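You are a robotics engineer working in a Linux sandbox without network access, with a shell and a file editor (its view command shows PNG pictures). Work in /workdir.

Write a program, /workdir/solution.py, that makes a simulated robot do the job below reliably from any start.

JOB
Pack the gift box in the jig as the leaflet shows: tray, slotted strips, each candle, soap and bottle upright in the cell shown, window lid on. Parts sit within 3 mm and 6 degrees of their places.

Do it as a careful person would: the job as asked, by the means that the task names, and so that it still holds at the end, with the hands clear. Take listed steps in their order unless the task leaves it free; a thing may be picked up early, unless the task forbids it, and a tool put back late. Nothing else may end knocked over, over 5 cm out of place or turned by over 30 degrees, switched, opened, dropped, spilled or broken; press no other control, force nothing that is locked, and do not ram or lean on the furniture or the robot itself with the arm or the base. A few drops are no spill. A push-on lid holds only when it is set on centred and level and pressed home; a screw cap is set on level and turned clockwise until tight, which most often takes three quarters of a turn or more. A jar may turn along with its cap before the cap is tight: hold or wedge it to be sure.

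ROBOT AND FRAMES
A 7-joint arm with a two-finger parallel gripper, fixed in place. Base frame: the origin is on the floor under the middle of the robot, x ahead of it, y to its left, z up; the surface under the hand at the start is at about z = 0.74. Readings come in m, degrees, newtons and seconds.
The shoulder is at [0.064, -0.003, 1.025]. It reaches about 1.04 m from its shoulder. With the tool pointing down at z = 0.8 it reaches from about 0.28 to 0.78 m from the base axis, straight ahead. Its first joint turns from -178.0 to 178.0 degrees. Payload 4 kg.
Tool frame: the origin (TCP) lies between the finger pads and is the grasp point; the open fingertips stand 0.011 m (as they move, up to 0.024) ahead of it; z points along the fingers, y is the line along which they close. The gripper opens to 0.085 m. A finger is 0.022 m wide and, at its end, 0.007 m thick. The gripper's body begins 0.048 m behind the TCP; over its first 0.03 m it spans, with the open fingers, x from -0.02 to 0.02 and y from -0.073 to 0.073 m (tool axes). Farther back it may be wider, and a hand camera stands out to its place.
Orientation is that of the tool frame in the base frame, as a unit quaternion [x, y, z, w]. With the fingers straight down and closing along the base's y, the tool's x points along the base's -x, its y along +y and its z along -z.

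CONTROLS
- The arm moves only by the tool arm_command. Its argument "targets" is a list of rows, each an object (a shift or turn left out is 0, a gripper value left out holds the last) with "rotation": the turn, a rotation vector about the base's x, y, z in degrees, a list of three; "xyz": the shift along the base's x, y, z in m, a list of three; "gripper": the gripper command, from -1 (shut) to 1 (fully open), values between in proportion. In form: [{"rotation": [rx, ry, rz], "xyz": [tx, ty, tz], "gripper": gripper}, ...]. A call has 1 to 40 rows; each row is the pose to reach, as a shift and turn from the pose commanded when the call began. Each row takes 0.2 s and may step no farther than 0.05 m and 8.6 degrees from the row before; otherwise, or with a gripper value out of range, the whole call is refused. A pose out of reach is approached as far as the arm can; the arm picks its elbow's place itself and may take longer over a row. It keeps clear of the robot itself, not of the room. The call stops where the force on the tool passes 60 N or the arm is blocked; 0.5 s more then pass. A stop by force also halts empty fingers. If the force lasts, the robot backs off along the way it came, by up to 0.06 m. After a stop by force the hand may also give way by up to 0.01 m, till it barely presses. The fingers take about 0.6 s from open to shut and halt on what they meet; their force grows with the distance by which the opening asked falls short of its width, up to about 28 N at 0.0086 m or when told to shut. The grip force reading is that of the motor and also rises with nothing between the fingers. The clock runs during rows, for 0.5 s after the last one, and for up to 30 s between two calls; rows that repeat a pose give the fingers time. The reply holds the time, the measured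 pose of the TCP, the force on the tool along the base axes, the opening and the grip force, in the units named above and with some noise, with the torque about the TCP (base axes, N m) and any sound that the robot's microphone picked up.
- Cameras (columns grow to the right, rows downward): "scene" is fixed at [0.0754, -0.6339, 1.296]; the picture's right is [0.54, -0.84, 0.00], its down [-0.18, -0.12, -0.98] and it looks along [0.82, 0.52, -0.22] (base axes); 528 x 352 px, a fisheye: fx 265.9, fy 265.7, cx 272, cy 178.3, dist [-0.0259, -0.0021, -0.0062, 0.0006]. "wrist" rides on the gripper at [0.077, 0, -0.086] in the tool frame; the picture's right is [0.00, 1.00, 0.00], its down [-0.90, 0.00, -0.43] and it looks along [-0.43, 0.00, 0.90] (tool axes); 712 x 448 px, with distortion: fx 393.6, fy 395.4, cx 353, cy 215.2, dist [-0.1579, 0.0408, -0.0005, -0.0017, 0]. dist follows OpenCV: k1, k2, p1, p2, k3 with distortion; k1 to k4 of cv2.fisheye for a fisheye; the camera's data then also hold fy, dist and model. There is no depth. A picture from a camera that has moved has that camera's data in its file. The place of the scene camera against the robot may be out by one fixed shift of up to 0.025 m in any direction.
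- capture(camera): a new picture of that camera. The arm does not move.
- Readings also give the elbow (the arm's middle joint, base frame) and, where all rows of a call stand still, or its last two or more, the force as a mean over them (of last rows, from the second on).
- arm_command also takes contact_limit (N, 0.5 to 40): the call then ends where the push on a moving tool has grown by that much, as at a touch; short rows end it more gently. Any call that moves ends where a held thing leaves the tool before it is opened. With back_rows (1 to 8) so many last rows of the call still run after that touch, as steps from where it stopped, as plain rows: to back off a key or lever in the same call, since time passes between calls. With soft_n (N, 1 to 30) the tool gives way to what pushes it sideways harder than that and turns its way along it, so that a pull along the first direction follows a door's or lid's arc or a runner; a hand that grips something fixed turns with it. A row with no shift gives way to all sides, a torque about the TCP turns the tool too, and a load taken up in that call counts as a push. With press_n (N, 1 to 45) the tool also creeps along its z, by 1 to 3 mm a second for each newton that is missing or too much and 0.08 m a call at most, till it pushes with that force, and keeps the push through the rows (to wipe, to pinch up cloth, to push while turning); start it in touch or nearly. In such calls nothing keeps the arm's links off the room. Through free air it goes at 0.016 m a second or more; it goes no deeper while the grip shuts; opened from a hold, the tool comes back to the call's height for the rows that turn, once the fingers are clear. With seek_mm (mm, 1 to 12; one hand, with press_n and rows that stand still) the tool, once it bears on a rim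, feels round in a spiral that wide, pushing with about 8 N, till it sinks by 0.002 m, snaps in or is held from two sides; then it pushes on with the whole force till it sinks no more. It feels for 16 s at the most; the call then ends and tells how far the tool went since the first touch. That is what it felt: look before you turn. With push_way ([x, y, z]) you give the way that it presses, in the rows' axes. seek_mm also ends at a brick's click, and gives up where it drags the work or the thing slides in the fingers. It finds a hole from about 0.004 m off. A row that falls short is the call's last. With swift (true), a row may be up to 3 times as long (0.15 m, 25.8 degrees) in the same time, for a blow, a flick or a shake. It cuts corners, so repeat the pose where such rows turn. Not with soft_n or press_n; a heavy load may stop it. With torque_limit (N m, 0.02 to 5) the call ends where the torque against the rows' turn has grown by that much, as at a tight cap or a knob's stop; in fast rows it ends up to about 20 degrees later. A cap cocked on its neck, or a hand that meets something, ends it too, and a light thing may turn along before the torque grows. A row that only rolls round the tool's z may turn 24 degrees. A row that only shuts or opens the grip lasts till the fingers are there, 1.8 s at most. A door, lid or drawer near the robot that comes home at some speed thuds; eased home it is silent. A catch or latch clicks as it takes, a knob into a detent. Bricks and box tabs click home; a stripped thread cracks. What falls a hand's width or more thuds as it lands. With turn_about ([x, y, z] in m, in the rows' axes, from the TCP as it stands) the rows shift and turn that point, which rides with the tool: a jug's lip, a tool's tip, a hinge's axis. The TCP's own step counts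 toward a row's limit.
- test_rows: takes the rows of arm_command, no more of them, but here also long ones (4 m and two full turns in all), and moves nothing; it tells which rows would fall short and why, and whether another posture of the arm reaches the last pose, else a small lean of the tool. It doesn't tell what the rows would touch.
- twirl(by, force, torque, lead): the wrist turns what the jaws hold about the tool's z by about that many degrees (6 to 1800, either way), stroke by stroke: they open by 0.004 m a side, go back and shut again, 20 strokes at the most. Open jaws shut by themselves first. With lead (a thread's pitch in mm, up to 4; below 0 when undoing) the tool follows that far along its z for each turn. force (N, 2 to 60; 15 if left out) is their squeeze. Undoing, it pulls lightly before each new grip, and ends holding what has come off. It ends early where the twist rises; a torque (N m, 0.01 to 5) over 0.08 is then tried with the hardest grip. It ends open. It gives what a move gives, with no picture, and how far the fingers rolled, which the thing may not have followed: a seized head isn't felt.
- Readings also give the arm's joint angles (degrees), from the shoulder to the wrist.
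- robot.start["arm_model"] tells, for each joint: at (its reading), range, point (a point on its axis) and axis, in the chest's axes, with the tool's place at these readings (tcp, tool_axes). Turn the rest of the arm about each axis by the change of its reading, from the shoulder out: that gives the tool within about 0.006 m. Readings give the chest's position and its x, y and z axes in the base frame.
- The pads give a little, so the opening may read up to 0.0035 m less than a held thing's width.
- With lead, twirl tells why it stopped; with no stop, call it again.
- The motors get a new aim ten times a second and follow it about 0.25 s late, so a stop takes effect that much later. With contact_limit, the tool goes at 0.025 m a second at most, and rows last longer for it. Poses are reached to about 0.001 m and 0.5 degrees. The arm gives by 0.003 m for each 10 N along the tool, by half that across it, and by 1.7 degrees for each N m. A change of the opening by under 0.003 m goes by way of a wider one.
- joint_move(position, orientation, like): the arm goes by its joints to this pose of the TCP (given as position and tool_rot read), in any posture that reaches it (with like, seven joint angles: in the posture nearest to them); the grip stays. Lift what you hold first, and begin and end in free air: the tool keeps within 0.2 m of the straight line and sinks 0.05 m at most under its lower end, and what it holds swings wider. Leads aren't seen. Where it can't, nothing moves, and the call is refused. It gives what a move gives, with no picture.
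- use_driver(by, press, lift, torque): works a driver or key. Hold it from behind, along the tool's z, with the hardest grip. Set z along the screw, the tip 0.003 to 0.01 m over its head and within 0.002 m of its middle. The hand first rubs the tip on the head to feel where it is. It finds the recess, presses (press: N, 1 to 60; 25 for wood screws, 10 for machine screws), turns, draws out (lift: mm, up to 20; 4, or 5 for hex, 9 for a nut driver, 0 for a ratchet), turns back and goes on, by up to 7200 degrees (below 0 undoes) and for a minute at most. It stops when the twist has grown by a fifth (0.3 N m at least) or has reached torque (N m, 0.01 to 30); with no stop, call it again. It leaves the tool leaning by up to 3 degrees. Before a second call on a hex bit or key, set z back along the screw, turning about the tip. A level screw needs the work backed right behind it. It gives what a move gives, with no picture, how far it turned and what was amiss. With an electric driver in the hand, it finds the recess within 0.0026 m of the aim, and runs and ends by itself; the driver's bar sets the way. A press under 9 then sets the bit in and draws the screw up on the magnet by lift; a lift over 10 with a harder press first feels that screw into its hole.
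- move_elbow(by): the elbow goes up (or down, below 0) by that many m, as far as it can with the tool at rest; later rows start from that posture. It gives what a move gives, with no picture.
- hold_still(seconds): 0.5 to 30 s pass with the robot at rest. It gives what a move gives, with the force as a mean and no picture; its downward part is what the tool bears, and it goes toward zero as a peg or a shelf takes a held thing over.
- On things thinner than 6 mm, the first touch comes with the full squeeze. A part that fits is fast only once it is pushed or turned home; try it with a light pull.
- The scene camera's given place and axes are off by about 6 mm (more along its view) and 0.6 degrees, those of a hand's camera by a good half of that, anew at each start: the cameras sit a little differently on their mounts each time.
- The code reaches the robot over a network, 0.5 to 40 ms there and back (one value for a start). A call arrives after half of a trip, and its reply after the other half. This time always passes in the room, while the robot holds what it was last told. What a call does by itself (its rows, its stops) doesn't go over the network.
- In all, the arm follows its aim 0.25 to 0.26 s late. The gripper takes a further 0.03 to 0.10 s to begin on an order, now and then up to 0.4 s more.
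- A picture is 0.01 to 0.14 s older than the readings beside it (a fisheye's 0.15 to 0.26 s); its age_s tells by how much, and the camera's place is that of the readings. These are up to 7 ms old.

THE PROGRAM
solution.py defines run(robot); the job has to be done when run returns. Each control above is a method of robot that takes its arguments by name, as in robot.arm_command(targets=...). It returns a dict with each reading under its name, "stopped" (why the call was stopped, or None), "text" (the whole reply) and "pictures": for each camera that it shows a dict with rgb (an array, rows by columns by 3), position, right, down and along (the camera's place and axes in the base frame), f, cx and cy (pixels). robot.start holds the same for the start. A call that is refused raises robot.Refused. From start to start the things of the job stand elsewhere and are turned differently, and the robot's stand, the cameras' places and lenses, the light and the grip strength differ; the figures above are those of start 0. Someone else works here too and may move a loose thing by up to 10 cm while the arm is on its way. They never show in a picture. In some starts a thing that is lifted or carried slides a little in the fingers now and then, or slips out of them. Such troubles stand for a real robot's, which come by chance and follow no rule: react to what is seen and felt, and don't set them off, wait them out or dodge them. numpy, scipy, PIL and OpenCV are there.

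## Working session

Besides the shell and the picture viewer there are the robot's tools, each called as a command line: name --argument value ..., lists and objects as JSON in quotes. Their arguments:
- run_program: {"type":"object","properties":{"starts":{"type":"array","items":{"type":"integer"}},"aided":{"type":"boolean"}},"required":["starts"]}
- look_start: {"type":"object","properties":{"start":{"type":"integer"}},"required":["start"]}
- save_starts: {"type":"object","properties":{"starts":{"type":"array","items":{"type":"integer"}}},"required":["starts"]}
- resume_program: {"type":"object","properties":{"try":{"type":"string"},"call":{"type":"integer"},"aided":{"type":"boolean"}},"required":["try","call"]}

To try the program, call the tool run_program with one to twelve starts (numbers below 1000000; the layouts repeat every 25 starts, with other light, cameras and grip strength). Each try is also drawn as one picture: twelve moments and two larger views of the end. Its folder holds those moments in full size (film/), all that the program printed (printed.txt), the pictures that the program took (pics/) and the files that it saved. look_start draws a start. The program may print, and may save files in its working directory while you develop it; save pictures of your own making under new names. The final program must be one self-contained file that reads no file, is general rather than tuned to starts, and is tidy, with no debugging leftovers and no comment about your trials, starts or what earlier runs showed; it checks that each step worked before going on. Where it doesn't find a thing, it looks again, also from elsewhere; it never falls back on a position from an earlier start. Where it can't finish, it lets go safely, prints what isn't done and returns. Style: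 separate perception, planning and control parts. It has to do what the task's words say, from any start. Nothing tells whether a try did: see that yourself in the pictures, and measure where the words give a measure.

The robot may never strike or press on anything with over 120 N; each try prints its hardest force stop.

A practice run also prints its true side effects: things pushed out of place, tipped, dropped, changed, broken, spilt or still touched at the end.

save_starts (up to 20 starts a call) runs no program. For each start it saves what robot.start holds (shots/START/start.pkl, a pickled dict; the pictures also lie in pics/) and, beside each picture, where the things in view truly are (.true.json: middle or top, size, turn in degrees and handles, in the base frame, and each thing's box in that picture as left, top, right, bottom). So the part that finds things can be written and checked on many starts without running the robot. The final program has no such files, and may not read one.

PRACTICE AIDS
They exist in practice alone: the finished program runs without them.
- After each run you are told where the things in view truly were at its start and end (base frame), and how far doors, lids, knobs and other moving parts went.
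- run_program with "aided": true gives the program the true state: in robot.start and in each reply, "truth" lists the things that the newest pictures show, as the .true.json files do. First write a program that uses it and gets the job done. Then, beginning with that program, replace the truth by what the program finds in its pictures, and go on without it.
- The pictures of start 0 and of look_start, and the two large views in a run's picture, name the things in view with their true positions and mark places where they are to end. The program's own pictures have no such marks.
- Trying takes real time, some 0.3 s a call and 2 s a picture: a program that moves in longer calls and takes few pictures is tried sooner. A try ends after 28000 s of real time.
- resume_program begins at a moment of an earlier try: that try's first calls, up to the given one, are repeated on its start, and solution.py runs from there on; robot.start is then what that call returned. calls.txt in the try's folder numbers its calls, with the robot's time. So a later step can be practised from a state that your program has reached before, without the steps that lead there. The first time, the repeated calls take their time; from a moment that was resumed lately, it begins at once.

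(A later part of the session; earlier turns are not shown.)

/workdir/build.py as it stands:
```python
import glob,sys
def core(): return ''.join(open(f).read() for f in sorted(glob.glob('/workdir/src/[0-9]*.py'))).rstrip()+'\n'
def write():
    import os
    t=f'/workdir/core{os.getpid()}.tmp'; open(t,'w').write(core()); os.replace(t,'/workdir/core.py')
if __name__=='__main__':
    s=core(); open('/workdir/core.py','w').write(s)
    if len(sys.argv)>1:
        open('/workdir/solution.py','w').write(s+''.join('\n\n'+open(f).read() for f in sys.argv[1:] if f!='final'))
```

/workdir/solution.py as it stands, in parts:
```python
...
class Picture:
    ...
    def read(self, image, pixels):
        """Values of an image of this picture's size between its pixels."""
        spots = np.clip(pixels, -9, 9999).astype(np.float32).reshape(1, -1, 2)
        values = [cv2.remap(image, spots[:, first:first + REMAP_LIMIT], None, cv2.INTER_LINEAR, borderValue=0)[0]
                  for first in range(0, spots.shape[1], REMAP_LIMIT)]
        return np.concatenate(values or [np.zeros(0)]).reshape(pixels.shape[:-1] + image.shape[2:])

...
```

```bash
cd /workdir && grep -n -i -B14 -A25 "does not stand" runs/073_start172/log.txt | head -120; cat runs/073_start172/printed.txt; cat runs/073_start167/printed.txt
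```

```text
323-#249 t382 pack_good>centre_good>nudge>release>grip n1 e[-0.1 0.1 -0.1] 0.9 p[-78.4 -0.5 74.6] F[-1.1 -0.1 -0.2] M[0.01 0.02 -0. ] w30.6 
324-#250 t383 pack_good>centre_good>nudge>release n4 e[1.6 2.2 1. ] 0.8 p[-76. 0.6 148.5] F[-0.2 0.6 -0.1] M[-0.01 0. 0.02] w30.6 
325-#251 PIC 44 pack_good>centre_good
326-    refit_rim tray [-0.5 0.5 -0.6] yaw -0.07 lean [0.16 0.16] moved [-0.2 0.4 0. ] [-0. -0. 0.] 0.96/269 0.96/269
327-    refit_in_cell bottle None 0.31/11 0.60/12
328-#252 t385 pack_good>centre_good>travel>travel n6 e[-4.8 0.1 -0.3] 0.6 j[31. 54. 6.] p[-80.2 0. 194.5] F[-0.5 -0.6 -0.4] M[0. 0. 0.] w85.3 
329-#253 PIC 45 pack_good>centre_good
330-#254 t388 pack_good>centre_good>travel>travel n13 e[-0.5 1.1 0. ] 0.3 j[28. 27. -9.] p[-35.7 -60.4 169.3] F[0.1 0.1 -0.3] M[-0.01 -0.01 0.02] w85.3 
331-#255 PIC 46 pack_good>centre_good
332-#256 t391 pack_good>centre_good>travel>travel n13 e[0.1 0.7 -0.4] 0.2 j[34. 55. -22.] p[-84. -0.8 193.6] F[-0.7 -0.5 0.4] M[0.01 0. 0.01] w85.3 
333-#257 t393 pack_good>centre_good>travel>travel>raise_elbow j[38. 54. -11.] time: 392.6 position: [0.5785, 0.3708, 0.9474] tool_rot: [0.533, 0.84, -0.057, 0.09] wrist_force: [0 p[-84.3 -1.1 193.4] F[0.3 0.5 -0.2] M[-0.02 0. 0. ] w85.3 
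334-#258 PIC 47 pack_good>centre_good
335-    refit_rim tray [-1.6 0.5 -0.6] yaw -0.04 lean [0.1 0.05] moved [-1.1 -0.1 0. ] [-0.1 -0.1 0. ] 0.83/633 0.83/632
336-    refit_in_cell bottle None 0.51/55 0.48/30
337:TROUBLE the bottle does not stand in its cell | pack_good>centre_good
338:PRINT Setback while filling row 2, column 1: the bottle does not stand in its cell.
339-#259 t394 recover>seek>travel>travel n5 e[1. -2.4 0.2] 0.2 j[45. 49. -11.] p[-138.2 -55.9 297.7] F[-0.7 -0.1 -0.4] M[-0.01 -0. -0.01] w85.3 
340-#260 PIC 48 recover>seek
341-#261 t398 recover>seek>travel>travel n13 e[1.8 1.1 -0.9] 0.3 j[32. 14. -4.] p[-19.5 -85.1 290.5] F[-1.2 -0.4 -0.1] M[0.04 -0.03 0.02] w85.3 
342-#262 PIC 49 recover>seek
343-#263 t401 recover>seek>travel>travel n13 e[-1.2 -0.1 -0.1] 0.4 j[24. 49. 8.] p[-12. 35.6 298.6] F[0.1 0.3 -0.1] M[-0.01 -0.02 -0.01] w85.3 
344-#264 PIC 50 recover>seek
345-    find_part bottle [-78.3 -0. 2.1] yaw 89.92 lean [0.01 0.01] moved [2.8 -0.5 -1.4] [-0.1 0. 90. ] 0.41/132 0.41/112 0.40/119 0.36/84 0.38/126 0.39/91
346-#265 t409 recover>seek>travel>travel n4 e[-1.1 -3.4 -0.1] 0.3 j[29. 56. 8.] p[-59.8 23.3 215.8] F[0.7 -0.2 -0.7] M[-0.04 -0.04 -0.02] w85.3 
347-#266 PIC 51 recover>seek
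348-#267 t412 recover>seek>travel>travel n13 e[-4.3 0.6 -2.2] 0.2 j[30. 22. -6.] p[-25.8 -74.1 197.2] F[-0.2 -0.3 -1. ] M[-0.02 0.01 0. ] w85.3 
349-#268 PIC 52 recover>seek
350-#269 t416 recover>seek>travel>travel n13 e[0.7 0.6 -0.6] 0.1 j[39. 56. -18.] p[-107. -12.7 216. ] F[0.4 -0.1 0.1] M[-0.03 0.01 -0.04] w85.3 
351-#270 PIC 53 recover>seek
352-    find_part bottle [-78.7 -0.5 1.9] yaw 89.92 lean [0. -0.] moved [2.3 -1. -1.6] [-0.1 0. 90. ] 0.66/213 0.65/213 0.38/150 0.38/126 0.35/149 0.34/119
353-#271 t424 recover>measure_tray>measure_jig>travel>travel n6 e[-1.3 -4.1 -0.2] 0.1 j[-4. 47. -32.] p[70.9 16.1 171.5] F[0.3 -0. -0.1] M[0. 0. 0.] w85.3 
354-#272 t425 recover>measure_tray>measure_jig>travel>travel>raise_elbow j[6. 43. -10.] time: 425.4 position: [0.596, 0.2149, 0.9256] tool_rot: [0.591, 0.788, 0.103, -0.137] wrist_force: [p[71.7 16.2 171.6] F[-0.2 -0.6 -0.6] M[0. 0.02 0. ] w85.3 
355-#273 PIC 54 recover>measure_tray>measure_jig
356-    refit_jig jig [-1.3 -1.1 0. ] yaw 0.13 lean [0. 0.] moved [-1.3 -1.1 0. ] [0. 0. 0.1] 0.92/98
357-    refit tray [-0. 1.2 -0.5] yaw -0.14 lean [0.33 -0.26] moved [-0. 1.2 -0.5] [0.3 -0.3 -0.1] 0.00/0 0.96/160 0.63/160 0.63/160
358-#274 t428 pack_good>fetch>travel>travel n6 e[1.5 1.1 0.5] 0.4 j[36. 52. 2.] p[-79. 1.9 145.7] F[0. 1.6 0.2] M[-0.06 -0.02 -0.05] w40.4 
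359-#275 PIC 55 pack_good>fetch>spot
360-    refit bottle [-77.1 1.4 2. ] yaw 179.79 lean [0.01 0. ] moved [-0.3 -0.7 0.1] [-0. -0. -0.] 0.58/83 0.53/75
361-TAKE bottle [-77.1 1.4 2. ] yaw 179.79 lean [0.01 0. ] tilt 0 w22/40 lift0 slant0
362-#276 t429 pack_good>fetch>take n3 e[1.6 0.8 -0.1] 0.2 p[-78.7 2.2 99.3] F[-0.2 -0.9 0.4] M[0.01 0.01 0.04] w40.4 
363-#277 t431 pack_good>fetch>take>feel n6 e[3. 0.9 -0.6] 0.2 p[-80.1 2.3 71.8] F[-0.8 -0.2 0. ] M[-0.01 0.01 0.01] w40.4 
The gift box is packed.
The gift box is packed.
```

```bash
cd /workdir && sed -n 555,620p runs/073_start167/log.txt | cut -c1-220; grep -n "def lower_onto" -A75 src/50_job.py
```

```text
#405 PIC 84 recover>measure_tray>measure_jig
    refit_jig jig [0.2 0. -0. ] yaw -0.03 lean [0. 0.] moved [0.2 0. -0. ] [0. 0. -0.] 1.00/92
    refit tray [-0.3 1. 0.3] yaw 0.02 lean [0.17 -0.12] moved [-0.3 1. 0.3] [0.2 -0.1 0. ] 0.00/0 0.94/151 0.62/151 0.62/151
#406 t624 check_goods>measure_tray>measure_jig>travel>travel n3 e[-0.9 -0.3 0.6] 0.4 j[44. 43. -3.] p[70.1 16.4 170.9] F[-0. -0.1 -1.1] M[-0.02 0.03 0. ] w85.1 
#407 PIC 85 check_goods>measure_tray>measure_jig
    refit_jig jig [-0.1 -0.1 0. ] yaw 0.01 lean [-0. 0.] moved [-0.1 -0.1 0. ] [-0. 0. 0.] 1.00/101
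    refit tray [-0.3 1. 0.4] yaw 0.01 lean [0.11 -0.04] moved [-0.3 1. 0.4] [0.1 -0. 0. ] 0.00/0 0.97/152 0.63/152 0.63/152
#408 t626 check_goods>travel>travel n6 e[-2.3 0.6 -0.1] 0.3 j[76. 42. 10.] p[-24. -1.9 215. ] F[0.1 0.5 -0.3] M[0.02 0.01 -0.01] w85.1 
#409 PIC 86 check_goods
#410 t629 check_goods>travel>travel n13 e[-0. 0.1 -1.8] 0.4 j[82. 15. 23.] p[27. -79.4 196.7] F[-0.3 -0. 0.2] M[-0.01 -0. -0.01] w85.1 
#411 t630 check_goods>travel>travel>raise_elbow j[82. 15. 23.] time: 630.0 position: [0.2746, 0.4321, 0.9504] tool_rot: [0.829, 0.516, 0.182, -0.114] wrist_force: p[27. -79.2 196.4] F[-0.2 -0.9 0.6] M[-0.03 -0.02 -0.01] 
#412 PIC 87 check_goods
#413 t633 check_goods>travel>travel n13 e[-0.2 -0. 1. ] 0.2 j[72. 45. 37.] p[22.2 13.4 213.5] F[-0.2 -0.3 0.4] M[0.02 0.01 -0.04] w85.1 
#414 t635 check_goods>travel>travel>raise_elbow j[63. 42. 17.] time: 634.8 position: [0.3369, 0.501, 0.9679] tool_rot: [0.985, -0.14, -0.102, -0.014] wrist_force: p[22.2 13.5 213.9] F[1.1 0.7 0.1] M[0.03 0.04 0. ] w85.1 
#415 PIC 88 check_goods
    refit_rim tray [-0.5 1.1 -0. ] yaw -0.04 lean [-0.08 -0.08] moved [-0.2 0.1 -0. ] [-0.1 -0.1 -0.1] 0.87/599 0.87/600
    refit_in_cell soap [-80.9 53.3 3.8] yaw -0.04 lean [-0.08 -0.08] moved [-1. -0.9 -0. ] [0. 0. 0.] 1.00/54
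    refit_in_cell candle [-28. 54. 3.6] yaw -0.04 lean [-0.08 -0.08] moved [-1.1 -0.2 -0.3] [-0. 0. -0.] 0.92/69
    refit_in_cell bottle [25.9 53. 3.6] yaw -0.04 lean [-0.08 -0.08] moved [-0.1 -1.1 -0.3] [0. -0. -0.] 0.75/81 0.81/47
    refit_in_cell soap [78.3 52.5 4. ] yaw -0.04 lean [-0.08 -0.08] moved [-0.7 -1.6 -0. ] [0. 0. -0.] 0.97/56
    refit_in_cell bottle [-80.3 0.4 3.5] yaw -0.04 lean [-0.08 -0.08] moved [-0.3 -0.7 -0.4] [-0. 0. 0.] 0.87/79 0.70/40
    refit_in_cell soap [-27. 1.2 3.9] yaw -0.04 lean [-0.08 -0.08] moved [-0.1 0.1 -0.1] [-0. 0. -0.] 0.94/73
    refit_in_cell candle [25.6 0.8 3.8] yaw -0.04 lean [-0.08 -0.08] moved [-0.5 -0.3 -0.2] [0. -0. -0.] 0.91/73
    refit_in_cell bottle [79.1 0.6 3.8] yaw -0.04 lean [-0.08 -0.08] moved [0. -0.5 -0.3] [0. -0. -0.] 0.76/82 0.88/51
    refit_in_cell candle [-80.2 -51.3 3.8] yaw -0.04 lean [-0.08 -0.08] moved [-0.2 0.5 -0.2] [0. -0. -0.] 0.94/61
    refit_in_cell bottle [-26.7 -52.8 3.5] yaw -0.04 lean [-0.08 -0.08] moved [0.3 -0.9 -0.5] [0. -0. 0.] 0.94/101 0.60/35
    refit_in_cell soap [27. -52.4 4. ] yaw -0.04 lean [-0.08 -0.08] moved [1. -0.5 -0.1] [0. 0. -0.] 0.98/86
    refit_in_cell candle [78.9 -52.1 3.9] yaw -0.04 lean [-0.08 -0.08] moved [-0.1 -0.2 -0.2] [0. 0. -0.] 0.89/71
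#416 t638 pack_lid>fetch>travel>travel n11 e[-1.2 0.3 1.7] 0.4 j[102. 53. 18.] p[-315.3 -126.4 148.6] F[0.2 -0.3 -0. ] M[-0.03 -0.01 0.04] w44.8 
#417 PIC 89 pack_lid>fetch>spot
    refit lid [-314.7 -125.2 -2.1] yaw 30.77 lean [0.15 -0.19] moved [-0. 0.1 0.1] [-0.1 -0.3 -0. ] 0.86/56 0.87/132
TAKE lid [-314.7 -125.2 -2.1] yaw 30.77 lean [0.15 -0.19] tilt 0 w18/45 lift0 slant0
#418 t639 pack_lid>fetch>take n3 e[0.7 -0.2 -0.6] 0.3 p[-314.5 -124.9 103.9] F[-0.6 -0.3 0.9] M[0.01 -0. 0.03] w44.8 
#419 t641 pack_lid>fetch>take>feel n6 e[1.2 0.2 -1.9] 0.3 p[-313.9 -124.9 77.2] F[-0. 0.3 0.4] M[-0.03 0.01 0.01] w44.8 
#420 t642 pack_lid>fetch>take>settle n1 e[0.2 -0.4 0. ] 0.6 p[-314.8 -124.9 75.7] F[-0.3 -0.4 -0.4] M[0.03 -0.03 -0. ] w44.8 
#421 t642 pack_lid>fetch>take>settle n1 e[0.3 -0.3 -0.3] 0.5 p[-314.8 -125. 75.7] F[-0.3 -0.4 0.3] M[-0.04 -0.02 -0.01] w44.8 
#422 t643 pack_lid>fetch>take>grip n1 e[-0.6 0. -0. ] 0.0 p[-315.3 -125.3 75.7] F[0.1 -1.1 0.3] M[0. -0.03 0.01] w18.0 
#423 t647 pack_lid>carry>bring>travel>travel n14 e[0.4 -0.5 0.7] 0.3 j[76. 42. 25.] p[0.2 1.8 172. ] F[0.2 0.1 -0. ] M[0.04 0.02 0.02] w18.0 
#424 t648 pack_lid>carry>bring>travel>travel>raise_elbow j[72. 41. 16.] time: 648.0 position: [0.3131, 0.5084, 0.9259] tool_rot: [0.923, -0.384, -0.002, 0.001] wrist_force: p[0.2 1.9 171.9] F[0.4 0.4 0.2] M[0.03 -0.01 -0
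#425 PIC 90 pack_lid>carry
    refit_held lid [0.1 1.4 94. ] yaw -0.27 lean [-0.27 0.09] moved [0.7 -0.3 0.2] [-0.1 0.1 -0.2] 0.84/81 0.35/29 0.37/30 0.08/9 0.21/22 0.18/19
#426 t649 pack_lid>lower_onto n3 e[1.3 0.5 0.8] 0.4 p[0.2 1. 121.8] F[-0.2 0.1 0.1] M[0.02 -0.01 0.01] w18.0 
#427 t650 pack_lid>lower_onto>settle n1 e[-0.8 -0. -0.9] 0.3 p[-1.6 1.4 123.3] F[0.3 -0. 0.3] M[0. 0.03 0. ] w18.0 
#428 t651 pack_lid>lower_onto>settle n1 e[0.5 -0.2 -0.4] 0.5 p[-0.7 1.6 123.1] F[-0.3 -0.7 0.3] M[-0.02 0.01 -0.02] w18.0 
#429 t652 pack_lid>lower_onto>feel n3 e[-0.3 0.3 -9.2] 0.6 p[-1.4 1.2 118.8] F[0.1 -0.4 0.9] M[0.02 0.02 -0. ] w18.0 STOP row 3: touch 
#430 t653 pack_lid>lower_onto>press n4 e[-0. 0.7 4.1] 0.5 p[-1.5 0.6 114.7] F[-0.4 0.9 0.5] M[0.01 0. 0.03] w18.0 
#431 t654 pack_lid>lower_onto>press n4 e[-0.2 0.3 2.4] 0.3 p[0.1 2.1 112.3] F[-0.4 0.1 0. ] M[-0.12 -0.08 -0.05] w18.0 
#432 t656 pack_lid>lower_onto>press n4 e[0.2 -0. 5.8] 0.2 p[0.2 2.1 106.5] F[-0.2 1.6 0.3] M[-0.11 -0.07 -0.08] w18.0 
#433 t657 pack_lid>lower_onto>feel n3 e[0. -0.1 -6.1] 0.3 p[0.3 2.2 95.7] F[-0.1 0.6 -1.1] M[-0.04 0.13 0.03] w18.0 STOP row 3: touch 
#434 t658 pack_lid>release>grip n1 e[0. 0. 0.1] 0.0 p[0.3 2.2 95.6] F[-0.1 1.1 0.2] M[0.01 0.01 0.01] w44.8 
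#435 t660 pack_lid>release n4 e[0.3 -0.3 0.2] 0.2 p[0.6 2.5 170.5] F[0.1 -0.1 -0.6] M[0.01 -0.01 -0.03] w44.8 
#436 t661 pack_lid>travel>travel n5 e[-0.2 -0.1 -0. ] 0.2 j[85. 53. 22.] p[-70.8 2.3 240.7] F[-0.2 1.1 -0.6] M[0.01 0.02 -0.01] w85.1 
#437 t662 pack_lid>travel>travel>raise_elbow j[85. 53. 22.] time: 662.1 position: [0.2634, 0.5587, 0.9945] tool_rot: [0.91, -0.378, 0.159, 0.068] wrist_force: [p[-70.5 2.3 240.5] F[-0.1 -0.6 0.2] M[-0. 0.02 -0.01] w85.1 
#438 PIC 91 pack_lid
    refit_seated_lid lid [0.4 2.1 18.7] yaw 0.00 lean [-0.15 -0.13] moved [0.9 0.9 -1.3] [-0.1 -0. 0. ] 0.76/157
CHECKPOINT s25 438 real 881
PRINT The gift box is packed.
CHECKPOINT end 438 real 881
361:    def lower_onto(self, goal, entry, force):
362-        """Lower the held tray or lid into a close fit that begins `entry` above its goal. Returns whether it went home.
363-
364-        Where a side catches, the torque tells which one, and the part is slid off that edge.
365-        """
366-        hand, tool = self.hand, self.carrying(goal)
367-        half, sense, slides = (LID_HALF, 1, 6) if self.held is self.lid else (TRAY_HALF, -1, 2)
368-        hand.go(raised(tool, entry + 5 * MM))
369-        hand.settle(raised(tool, entry + 5 * MM), 0.8 * MM)
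370-        if hand.feel(raised(tool, entry - 8 * MM), 2.0, step=6 * MM) > 16 * MM:
371-            raise Trouble(f"something lies under the {self.held.name}")
372-        for slides_left in range(slides, -1, -1):
373-            if hand.pose[2, 3] > tool[2, 3] + entry - 6 * MM:
374-                hand.press([hand.aim] * 4, -Z, 3.5)
375-            if hand.pose[2, 3] < tool[2, 3] + entry - 6 * MM:
376-                hand.feel(raised(hand.aim, tool[2, 3] - 8 * MM - hand.aim[2, 3]), force, step=6 * MM, soft_n=1.0)
377-                return hand.pose[2, 3] < tool[2, 3] + 4 * MM
378-            share = local(goal, hand.bearing_point(goal[2, 3] + entry))[:2] / half
379-            step = goal[:3, :2] @ (sense * np.sign(share) * (np.abs(share) > 0.75 * np.abs(share).max())) * 0.6 * MM
380-            if not slides_left or norm((hand.pose[:3, 3] + 3 * step - tool[:3, 3])[:2]) > 6 * MM:
381-                return False
382-            hand.press([shifted(hand.aim, k * step) for k in (1, 2, 3, 3)], -Z, 2.0)
383-
384-    def allow_for_sag(self, floor):
385-        """The held tray bears on a floor too soon, which tells how far its free end has sagged in the fingers."""
386-        tool, pose = self.hand.pose, self.hand.pose @ self.in_hand
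387-        along = unit(np.cross(tool[:3, 1], Z))
388-        end = max(place(pose, box(TRAY_HALF, 0, 0)), key=lambda corner: abs((corner - tool[:3, 3]) @ along))
389-        sag = np.degrees((end[2] - floor) / ((end - tool[:3, 3]) @ along))
390-        self.in_hand = inverse(tool) @ swung(pose, tool[:3, 3], np.cross(Z, along) * sag)
391-
392-    def slot_in(self, goal):
393-        """Dip one end of the held strip, keep it against the wall, lower the other end and push both home."""
394-        hand, kind, along, across = self.hand, self.held.kind, goal[:3, 0], goal[:3, 1]
395-        end, angle = X * STRIP_LENGTH[kind] / 2, DIP_ANGLE[kind]
396-        on_rim = shifted(goal, Z * (TRAY_HEIGHT - TRAY_FLOOR) - along * DIP_GAP[kind])
397-        tipped = swung(on_rim, place(on_rim, end), across * angle)
398-        above, dipped = (self.carrying(tipped @ frame(Z * height)) for height in (4 * MM, -DIP))
399-        hand.go(above)
400-        hand.settle(above)
401-        if hand.feel(dipped, 3.0, step=7 * MM) > 3 * MM:
402-            raise Misfit("the strip's first end missed its place")
403-        self.meet_wall(along, across)
404-        against, rim = hand.aim, place(hand.aim @ self.in_hand, end + Z * DIP)
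405-        hand.press([swung(against, rim, -across * angle * share) for share in np.linspace(0.1, 1.45, 10).clip(0, 1)], along, 1.6)
406-        if abs(hand.moment @ across) > 0.35:
407-            hand.go(shifted(against, -along * 4 * MM))
408-            raise Misfit("the strip's second end missed its place")
409-        hand.go(shifted(hand.aim, -along * 2.0 * MM))
410-        self.push_home(self.carrying(goal)[2, 3])
411-
412-    def meet_wall(self, along, across):
413-        """Push the held strip's dipped end against the wall. A long one taps along it until it sinks into its groove."""
414-        hand, start, depths = self.hand, self.hand.aim, []
415-        for side in GROOVE_TAPS if self.held.kind == "long" else [0]:
416-            if side or depths:
417-                back = shifted(hand.aim, -along * 5 * MM) if depths else start
418-                aside = shifted(back, across * (side - (back[:3, 3] - start[:3, 3]) @ across))
419-                hand.move([back, aside])
420-            hand.press([hand.aim] * (14 if depths else 24), along, 1.6)
421-            depths.append((hand.pose[:3, 3] - start[:3, 3]) @ along)
422-            if depths[-1] > DIP_GAP[self.held.kind] + 12 * MM:
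423-                break
424-            if self.held.kind == "short" or depths[-1] > min(depths) + 2.3 * MM:
425-                return
426-        hand.go(shifted(hand.aim, -along * 5 * MM))
427-        raise Misfit("the strip's first end did not find its place on the wall")
428-
429-    def push_home(self, height):
430-        """Push the held strip down, giving way sideways; where it catches on a slot's mouth, rub it round."""
431-        hand = self.hand
432-        for radius in (1.3 * MM, 2.2 * MM, 3 * MM, None):
433-            hand.feel(raised(hand.aim, height - hand.aim[2, 3] - 6 * MM), 10.0, soft_n=1.0)
434-            if not self.holding():
435-                raise Trouble("the strip slipped")
436-            if hand.pose[2, 3] < height + 5 * MM:
```

```bash
cd /workdir && cat src/00_head.py && awk 'length>130 {print FILENAME": "FNR": "length}' src/*.py
```

```text
"""Pack a gift box: tray into the jig, slotted strips, twelve goods as the leaflet shows, lid on.

The file has four parts:
  perception  finds the things in the wrist camera's pictures and reads the leaflet,
  planning    chooses grasps and viewpoints that the arm reaches without touching anything,
  control     moves the arm and the gripper,
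  the job     strings these together, checks every step and repeats what did not work.
Lengths are in metres, angles in degrees, forces in newtons, and a pose is a 4 x 4 matrix in the base frame.
"""
from collections import Counter, namedtuple
from contextlib import suppress
from copy import copy
from dataclasses import dataclass, field
from functools import lru_cache, partial
from itertools import permutations, product

import cv2
import numpy as np
from scipy.spatial.transform import Rotation

MM = 0.001
X, Y, Z = np.eye(3)

# Every part has its origin in the middle of its underside and its x along its length;
# the jig has it on top of its board. Pairs are half a length and half a width.
TABLE_HEIGHT = 0.74
MAT_THICKNESS = 6 * MM
PAD_CORNERS, PAD_THICKNESS = np.array([(-135.0, -89.0), (135.0, 281.0)]) * MM, 12 * MM
JIG_HALF, JIG_THICKNESS, JIG_BEVEL = np.array([140.0, 110.0]) * MM, 14 * MM, 1.5 * MM
BLOCK_OUTER, BLOCK_HEIGHT = np.array([130.4, 100.8]) * MM, 11.8 * MM
BLOCK_HALF_LENGTH, BLOCK_WIDTH, BLOCK_SPREAD = 25 * MM, 15 * MM, 70 * MM
TRAY_HALF, TRAY_STEP = np.array([113.5, 84.0]) * MM, 20 * MM
RIM_OUTER, RIM_INNER = np.array([110.0, 80.5]) * MM, np.array([104.5, 78.0]) * MM
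TRAY_HEIGHT, TRAY_FLOOR, TRAY_WEIGHT = 40 * MM, 4 * MM, 0.5
STRIP_LENGTH = {"long": 214 * MM, "short": 155 * MM}
STRIP_THICKNESS, STRIP_HEIGHT = 3 * MM, 36 * MM
STRIP_PITCH, STRIP_FOOT = 33 * MM, 4 * MM
CELL, SLOT_WIDTH = 53 * MM, 4 * MM
SLOTS = {"long": ((-CELL, 0, CELL), 19 * MM, 35 * MM), "short": ((-CELL / 2, CELL / 2), 1 * MM, 17 * MM)}
GOOD_RADIUS = 19 * MM
GOOD_HEIGHT = {"candle": 52 * MM, "soap": 54 * MM, "bottle": 60 * MM}
CAP_RADIUS, CAP_FACE_RADIUS, CAP_FOOT, BOTTLE_SHOULDER = 11 * MM, 10.35 * MM, 43 * MM, 32 * MM
BOTTLE_LABEL, SOAP_BAND, SOAP_RADIUS = (6.5 * MM, 29 * MM), (16 * MM, 35 * MM), 18.75 * MM
LID_HALF, LID_HEIGHT, LID_FRAME = np.array([114.5, 85.0]) * MM, 51 * MM, 12.2 * MM
RIBBON_HALF, BOW_HALF, BOW_HEIGHT = 6 * MM, np.array([41.0, 9.0]) * MM, 18 * MM
HEIGHT = {"tray": TRAY_HEIGHT, "long": STRIP_HEIGHT, "short": STRIP_HEIGHT, "lid": LID_HEIGHT, **GOOD_HEIGHT}
LEAFLET_LEAN, LEAFLET_SIZE = 30.0, np.array([0.41, 0.31])
PLAN_HALF, PLAN_CENTRE = np.array([41.0, 32.2]) * MM, np.array([310.0, 45.0]) * MM


class Trouble(Exception):
    """A step did not work."""


class Misfit(Trouble):
    """A strip has caught on its way in."""


class OutOfReach(Trouble):
    """The arm cannot get to where it should."""


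@dataclass(eq=False)
class Part:
    """A thing to be packed. Once it is, `seat` is its pose in the tray.

    It is `lost` while its pose is only a guess, and `fresh` when that pose needs no second look.
    `snags` are the places at which the fingers have failed to take it.
    """
    kind: str
    pose: np.ndarray
    seat: np.ndarray = None
    lost: bool = False
    fresh: bool = False
    snags: list = field(default_factory=list)

    @property
    def name(self):
        return f"{self.kind} strip" if self.kind in STRIP_LENGTH else self.kind

    @property
    def middle(self):
        return place(self.pose, Z * HEIGHT[self.kind] / 2)

    @property
    def top(self):
        return place(self.pose, Z * HEIGHT[self.kind])


# ======================================================================================
# Geometry
# ======================================================================================

def turn(vector):
    """Rotation matrix of a rotation vector in degrees."""
    return cv2.Rodrigues(np.radians(np.asarray(vector, float)))[0]


def turn_vector(matrix):
    return Rotation.from_matrix(matrix).as_rotvec(degrees=True)


def frame(position=(0, 0, 0), axes=np.eye(3)):
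    pose = np.eye(4)
    pose[:3, :3], pose[:3, 3] = axes, position
    return pose


def flat(position, yaw=0.0):
    return frame(position, turn(Z * yaw))


def place(pose, points):
    """Points given in a pose's own frame, in the outer frame."""
    return np.asarray(points, float) @ pose[:3, :3].T + pose[:3, 3]


def local(pose, points):
    """Points given in the outer frame, in a pose's own frame."""
    return (np.asarray(points, float) - pose[:3, 3]) @ pose[:3, :3]


def inverse(pose):
    return frame(local(pose, (0, 0, 0)), pose[:3, :3].T)


def shifted(pose, shift):
    return frame(pose[:3, 3] + shift, pose[:3, :3])


def swung(pose, point, vector):
    """A pose turned by a rotation vector about a point of the outer frame."""
    return frame(point, turn(vector)) @ shifted(pose, -np.asarray(point))


def norm(vectors):
    return np.linalg.norm(vectors, axis=-1)


def unit(vectors):
    return vectors / np.maximum(norm(vectors), 1e-12)[..., None]


def wrap(angle, period=360):
    return (angle + period / 2) % period - period / 2


def bearing(vector):
    return np.degrees(np.arctan2(vector[1], vector[0]))


def angle_between(a, b):
    return np.degrees(np.arccos(np.clip(unit(a) @ unit(b), -1, 1)))


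def tilt(pose):
    return angle_between(pose[:3, 2], Z)


def level(pose, height=None):
    """A pose turned upright, and brought to a height if one is given."""
    return flat((*pose[:2, 3], pose[2, 3] if height is None else height), bearing(pose[:3, 0]))


def pointing(position, axis, side=X):
    """A pose with its z along `axis` and its x as near to `side` as may be."""
    z = unit(np.asarray(axis, float))
    y = unit(np.cross(z, side if abs(z @ side) < 0.99 else Z))
    return frame(position, np.column_stack([np.cross(y, z), y, z]))


def apart(a, b):
    """Distance and angle between two poses."""
    return norm(a[:3, 3] - b[:3, 3]), norm(turn_vector(a[:3, :3].T @ b[:3, :3]))


def blend(a, b, share):
    swing = turn_vector(b[:3, :3] @ a[:3, :3].T)
    return frame(a[:3, 3] + share * (b[:3, 3] - a[:3, 3]), turn(share * swing) @ a[:3, :3])


def upturn(kind):
    """What turns a part upside down in its own place."""
    return frame(Z * HEIGHT[kind], turn(X * 180))


def fingertip(opening):
    """How far the fingertips stand ahead of the TCP; they move on an arc."""
    return np.sqrt(0.0575 ** 2 - (opening / 2 - 0.0057) ** 2) - 0.033
```

```bash
cd /workdir && diff -r src src_v8 && python3 build.py final && wc -l solution.py && python3 -c "import ast;ast.parse(open('solution.py').read())" && grep -n "open(\|pickle\|truth\|print(" solution.py; python3 -m pyflakes solution.py 2>&1 | head; cp solution.py final_v8.py; md5sum solution.py
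```

```text
2579 solution.py
2573:            print(f"Setback while {name}: {trouble}.")
2577:                print(f"Stopped. Not done: {'; '.join(name for name, _ in pending)}.")
2579:    print("The gift box is packed.")
python3.13: No module named pyflakes
4adc1ddfb643a3ca0714e390c3cf4b4f  solution.py
```

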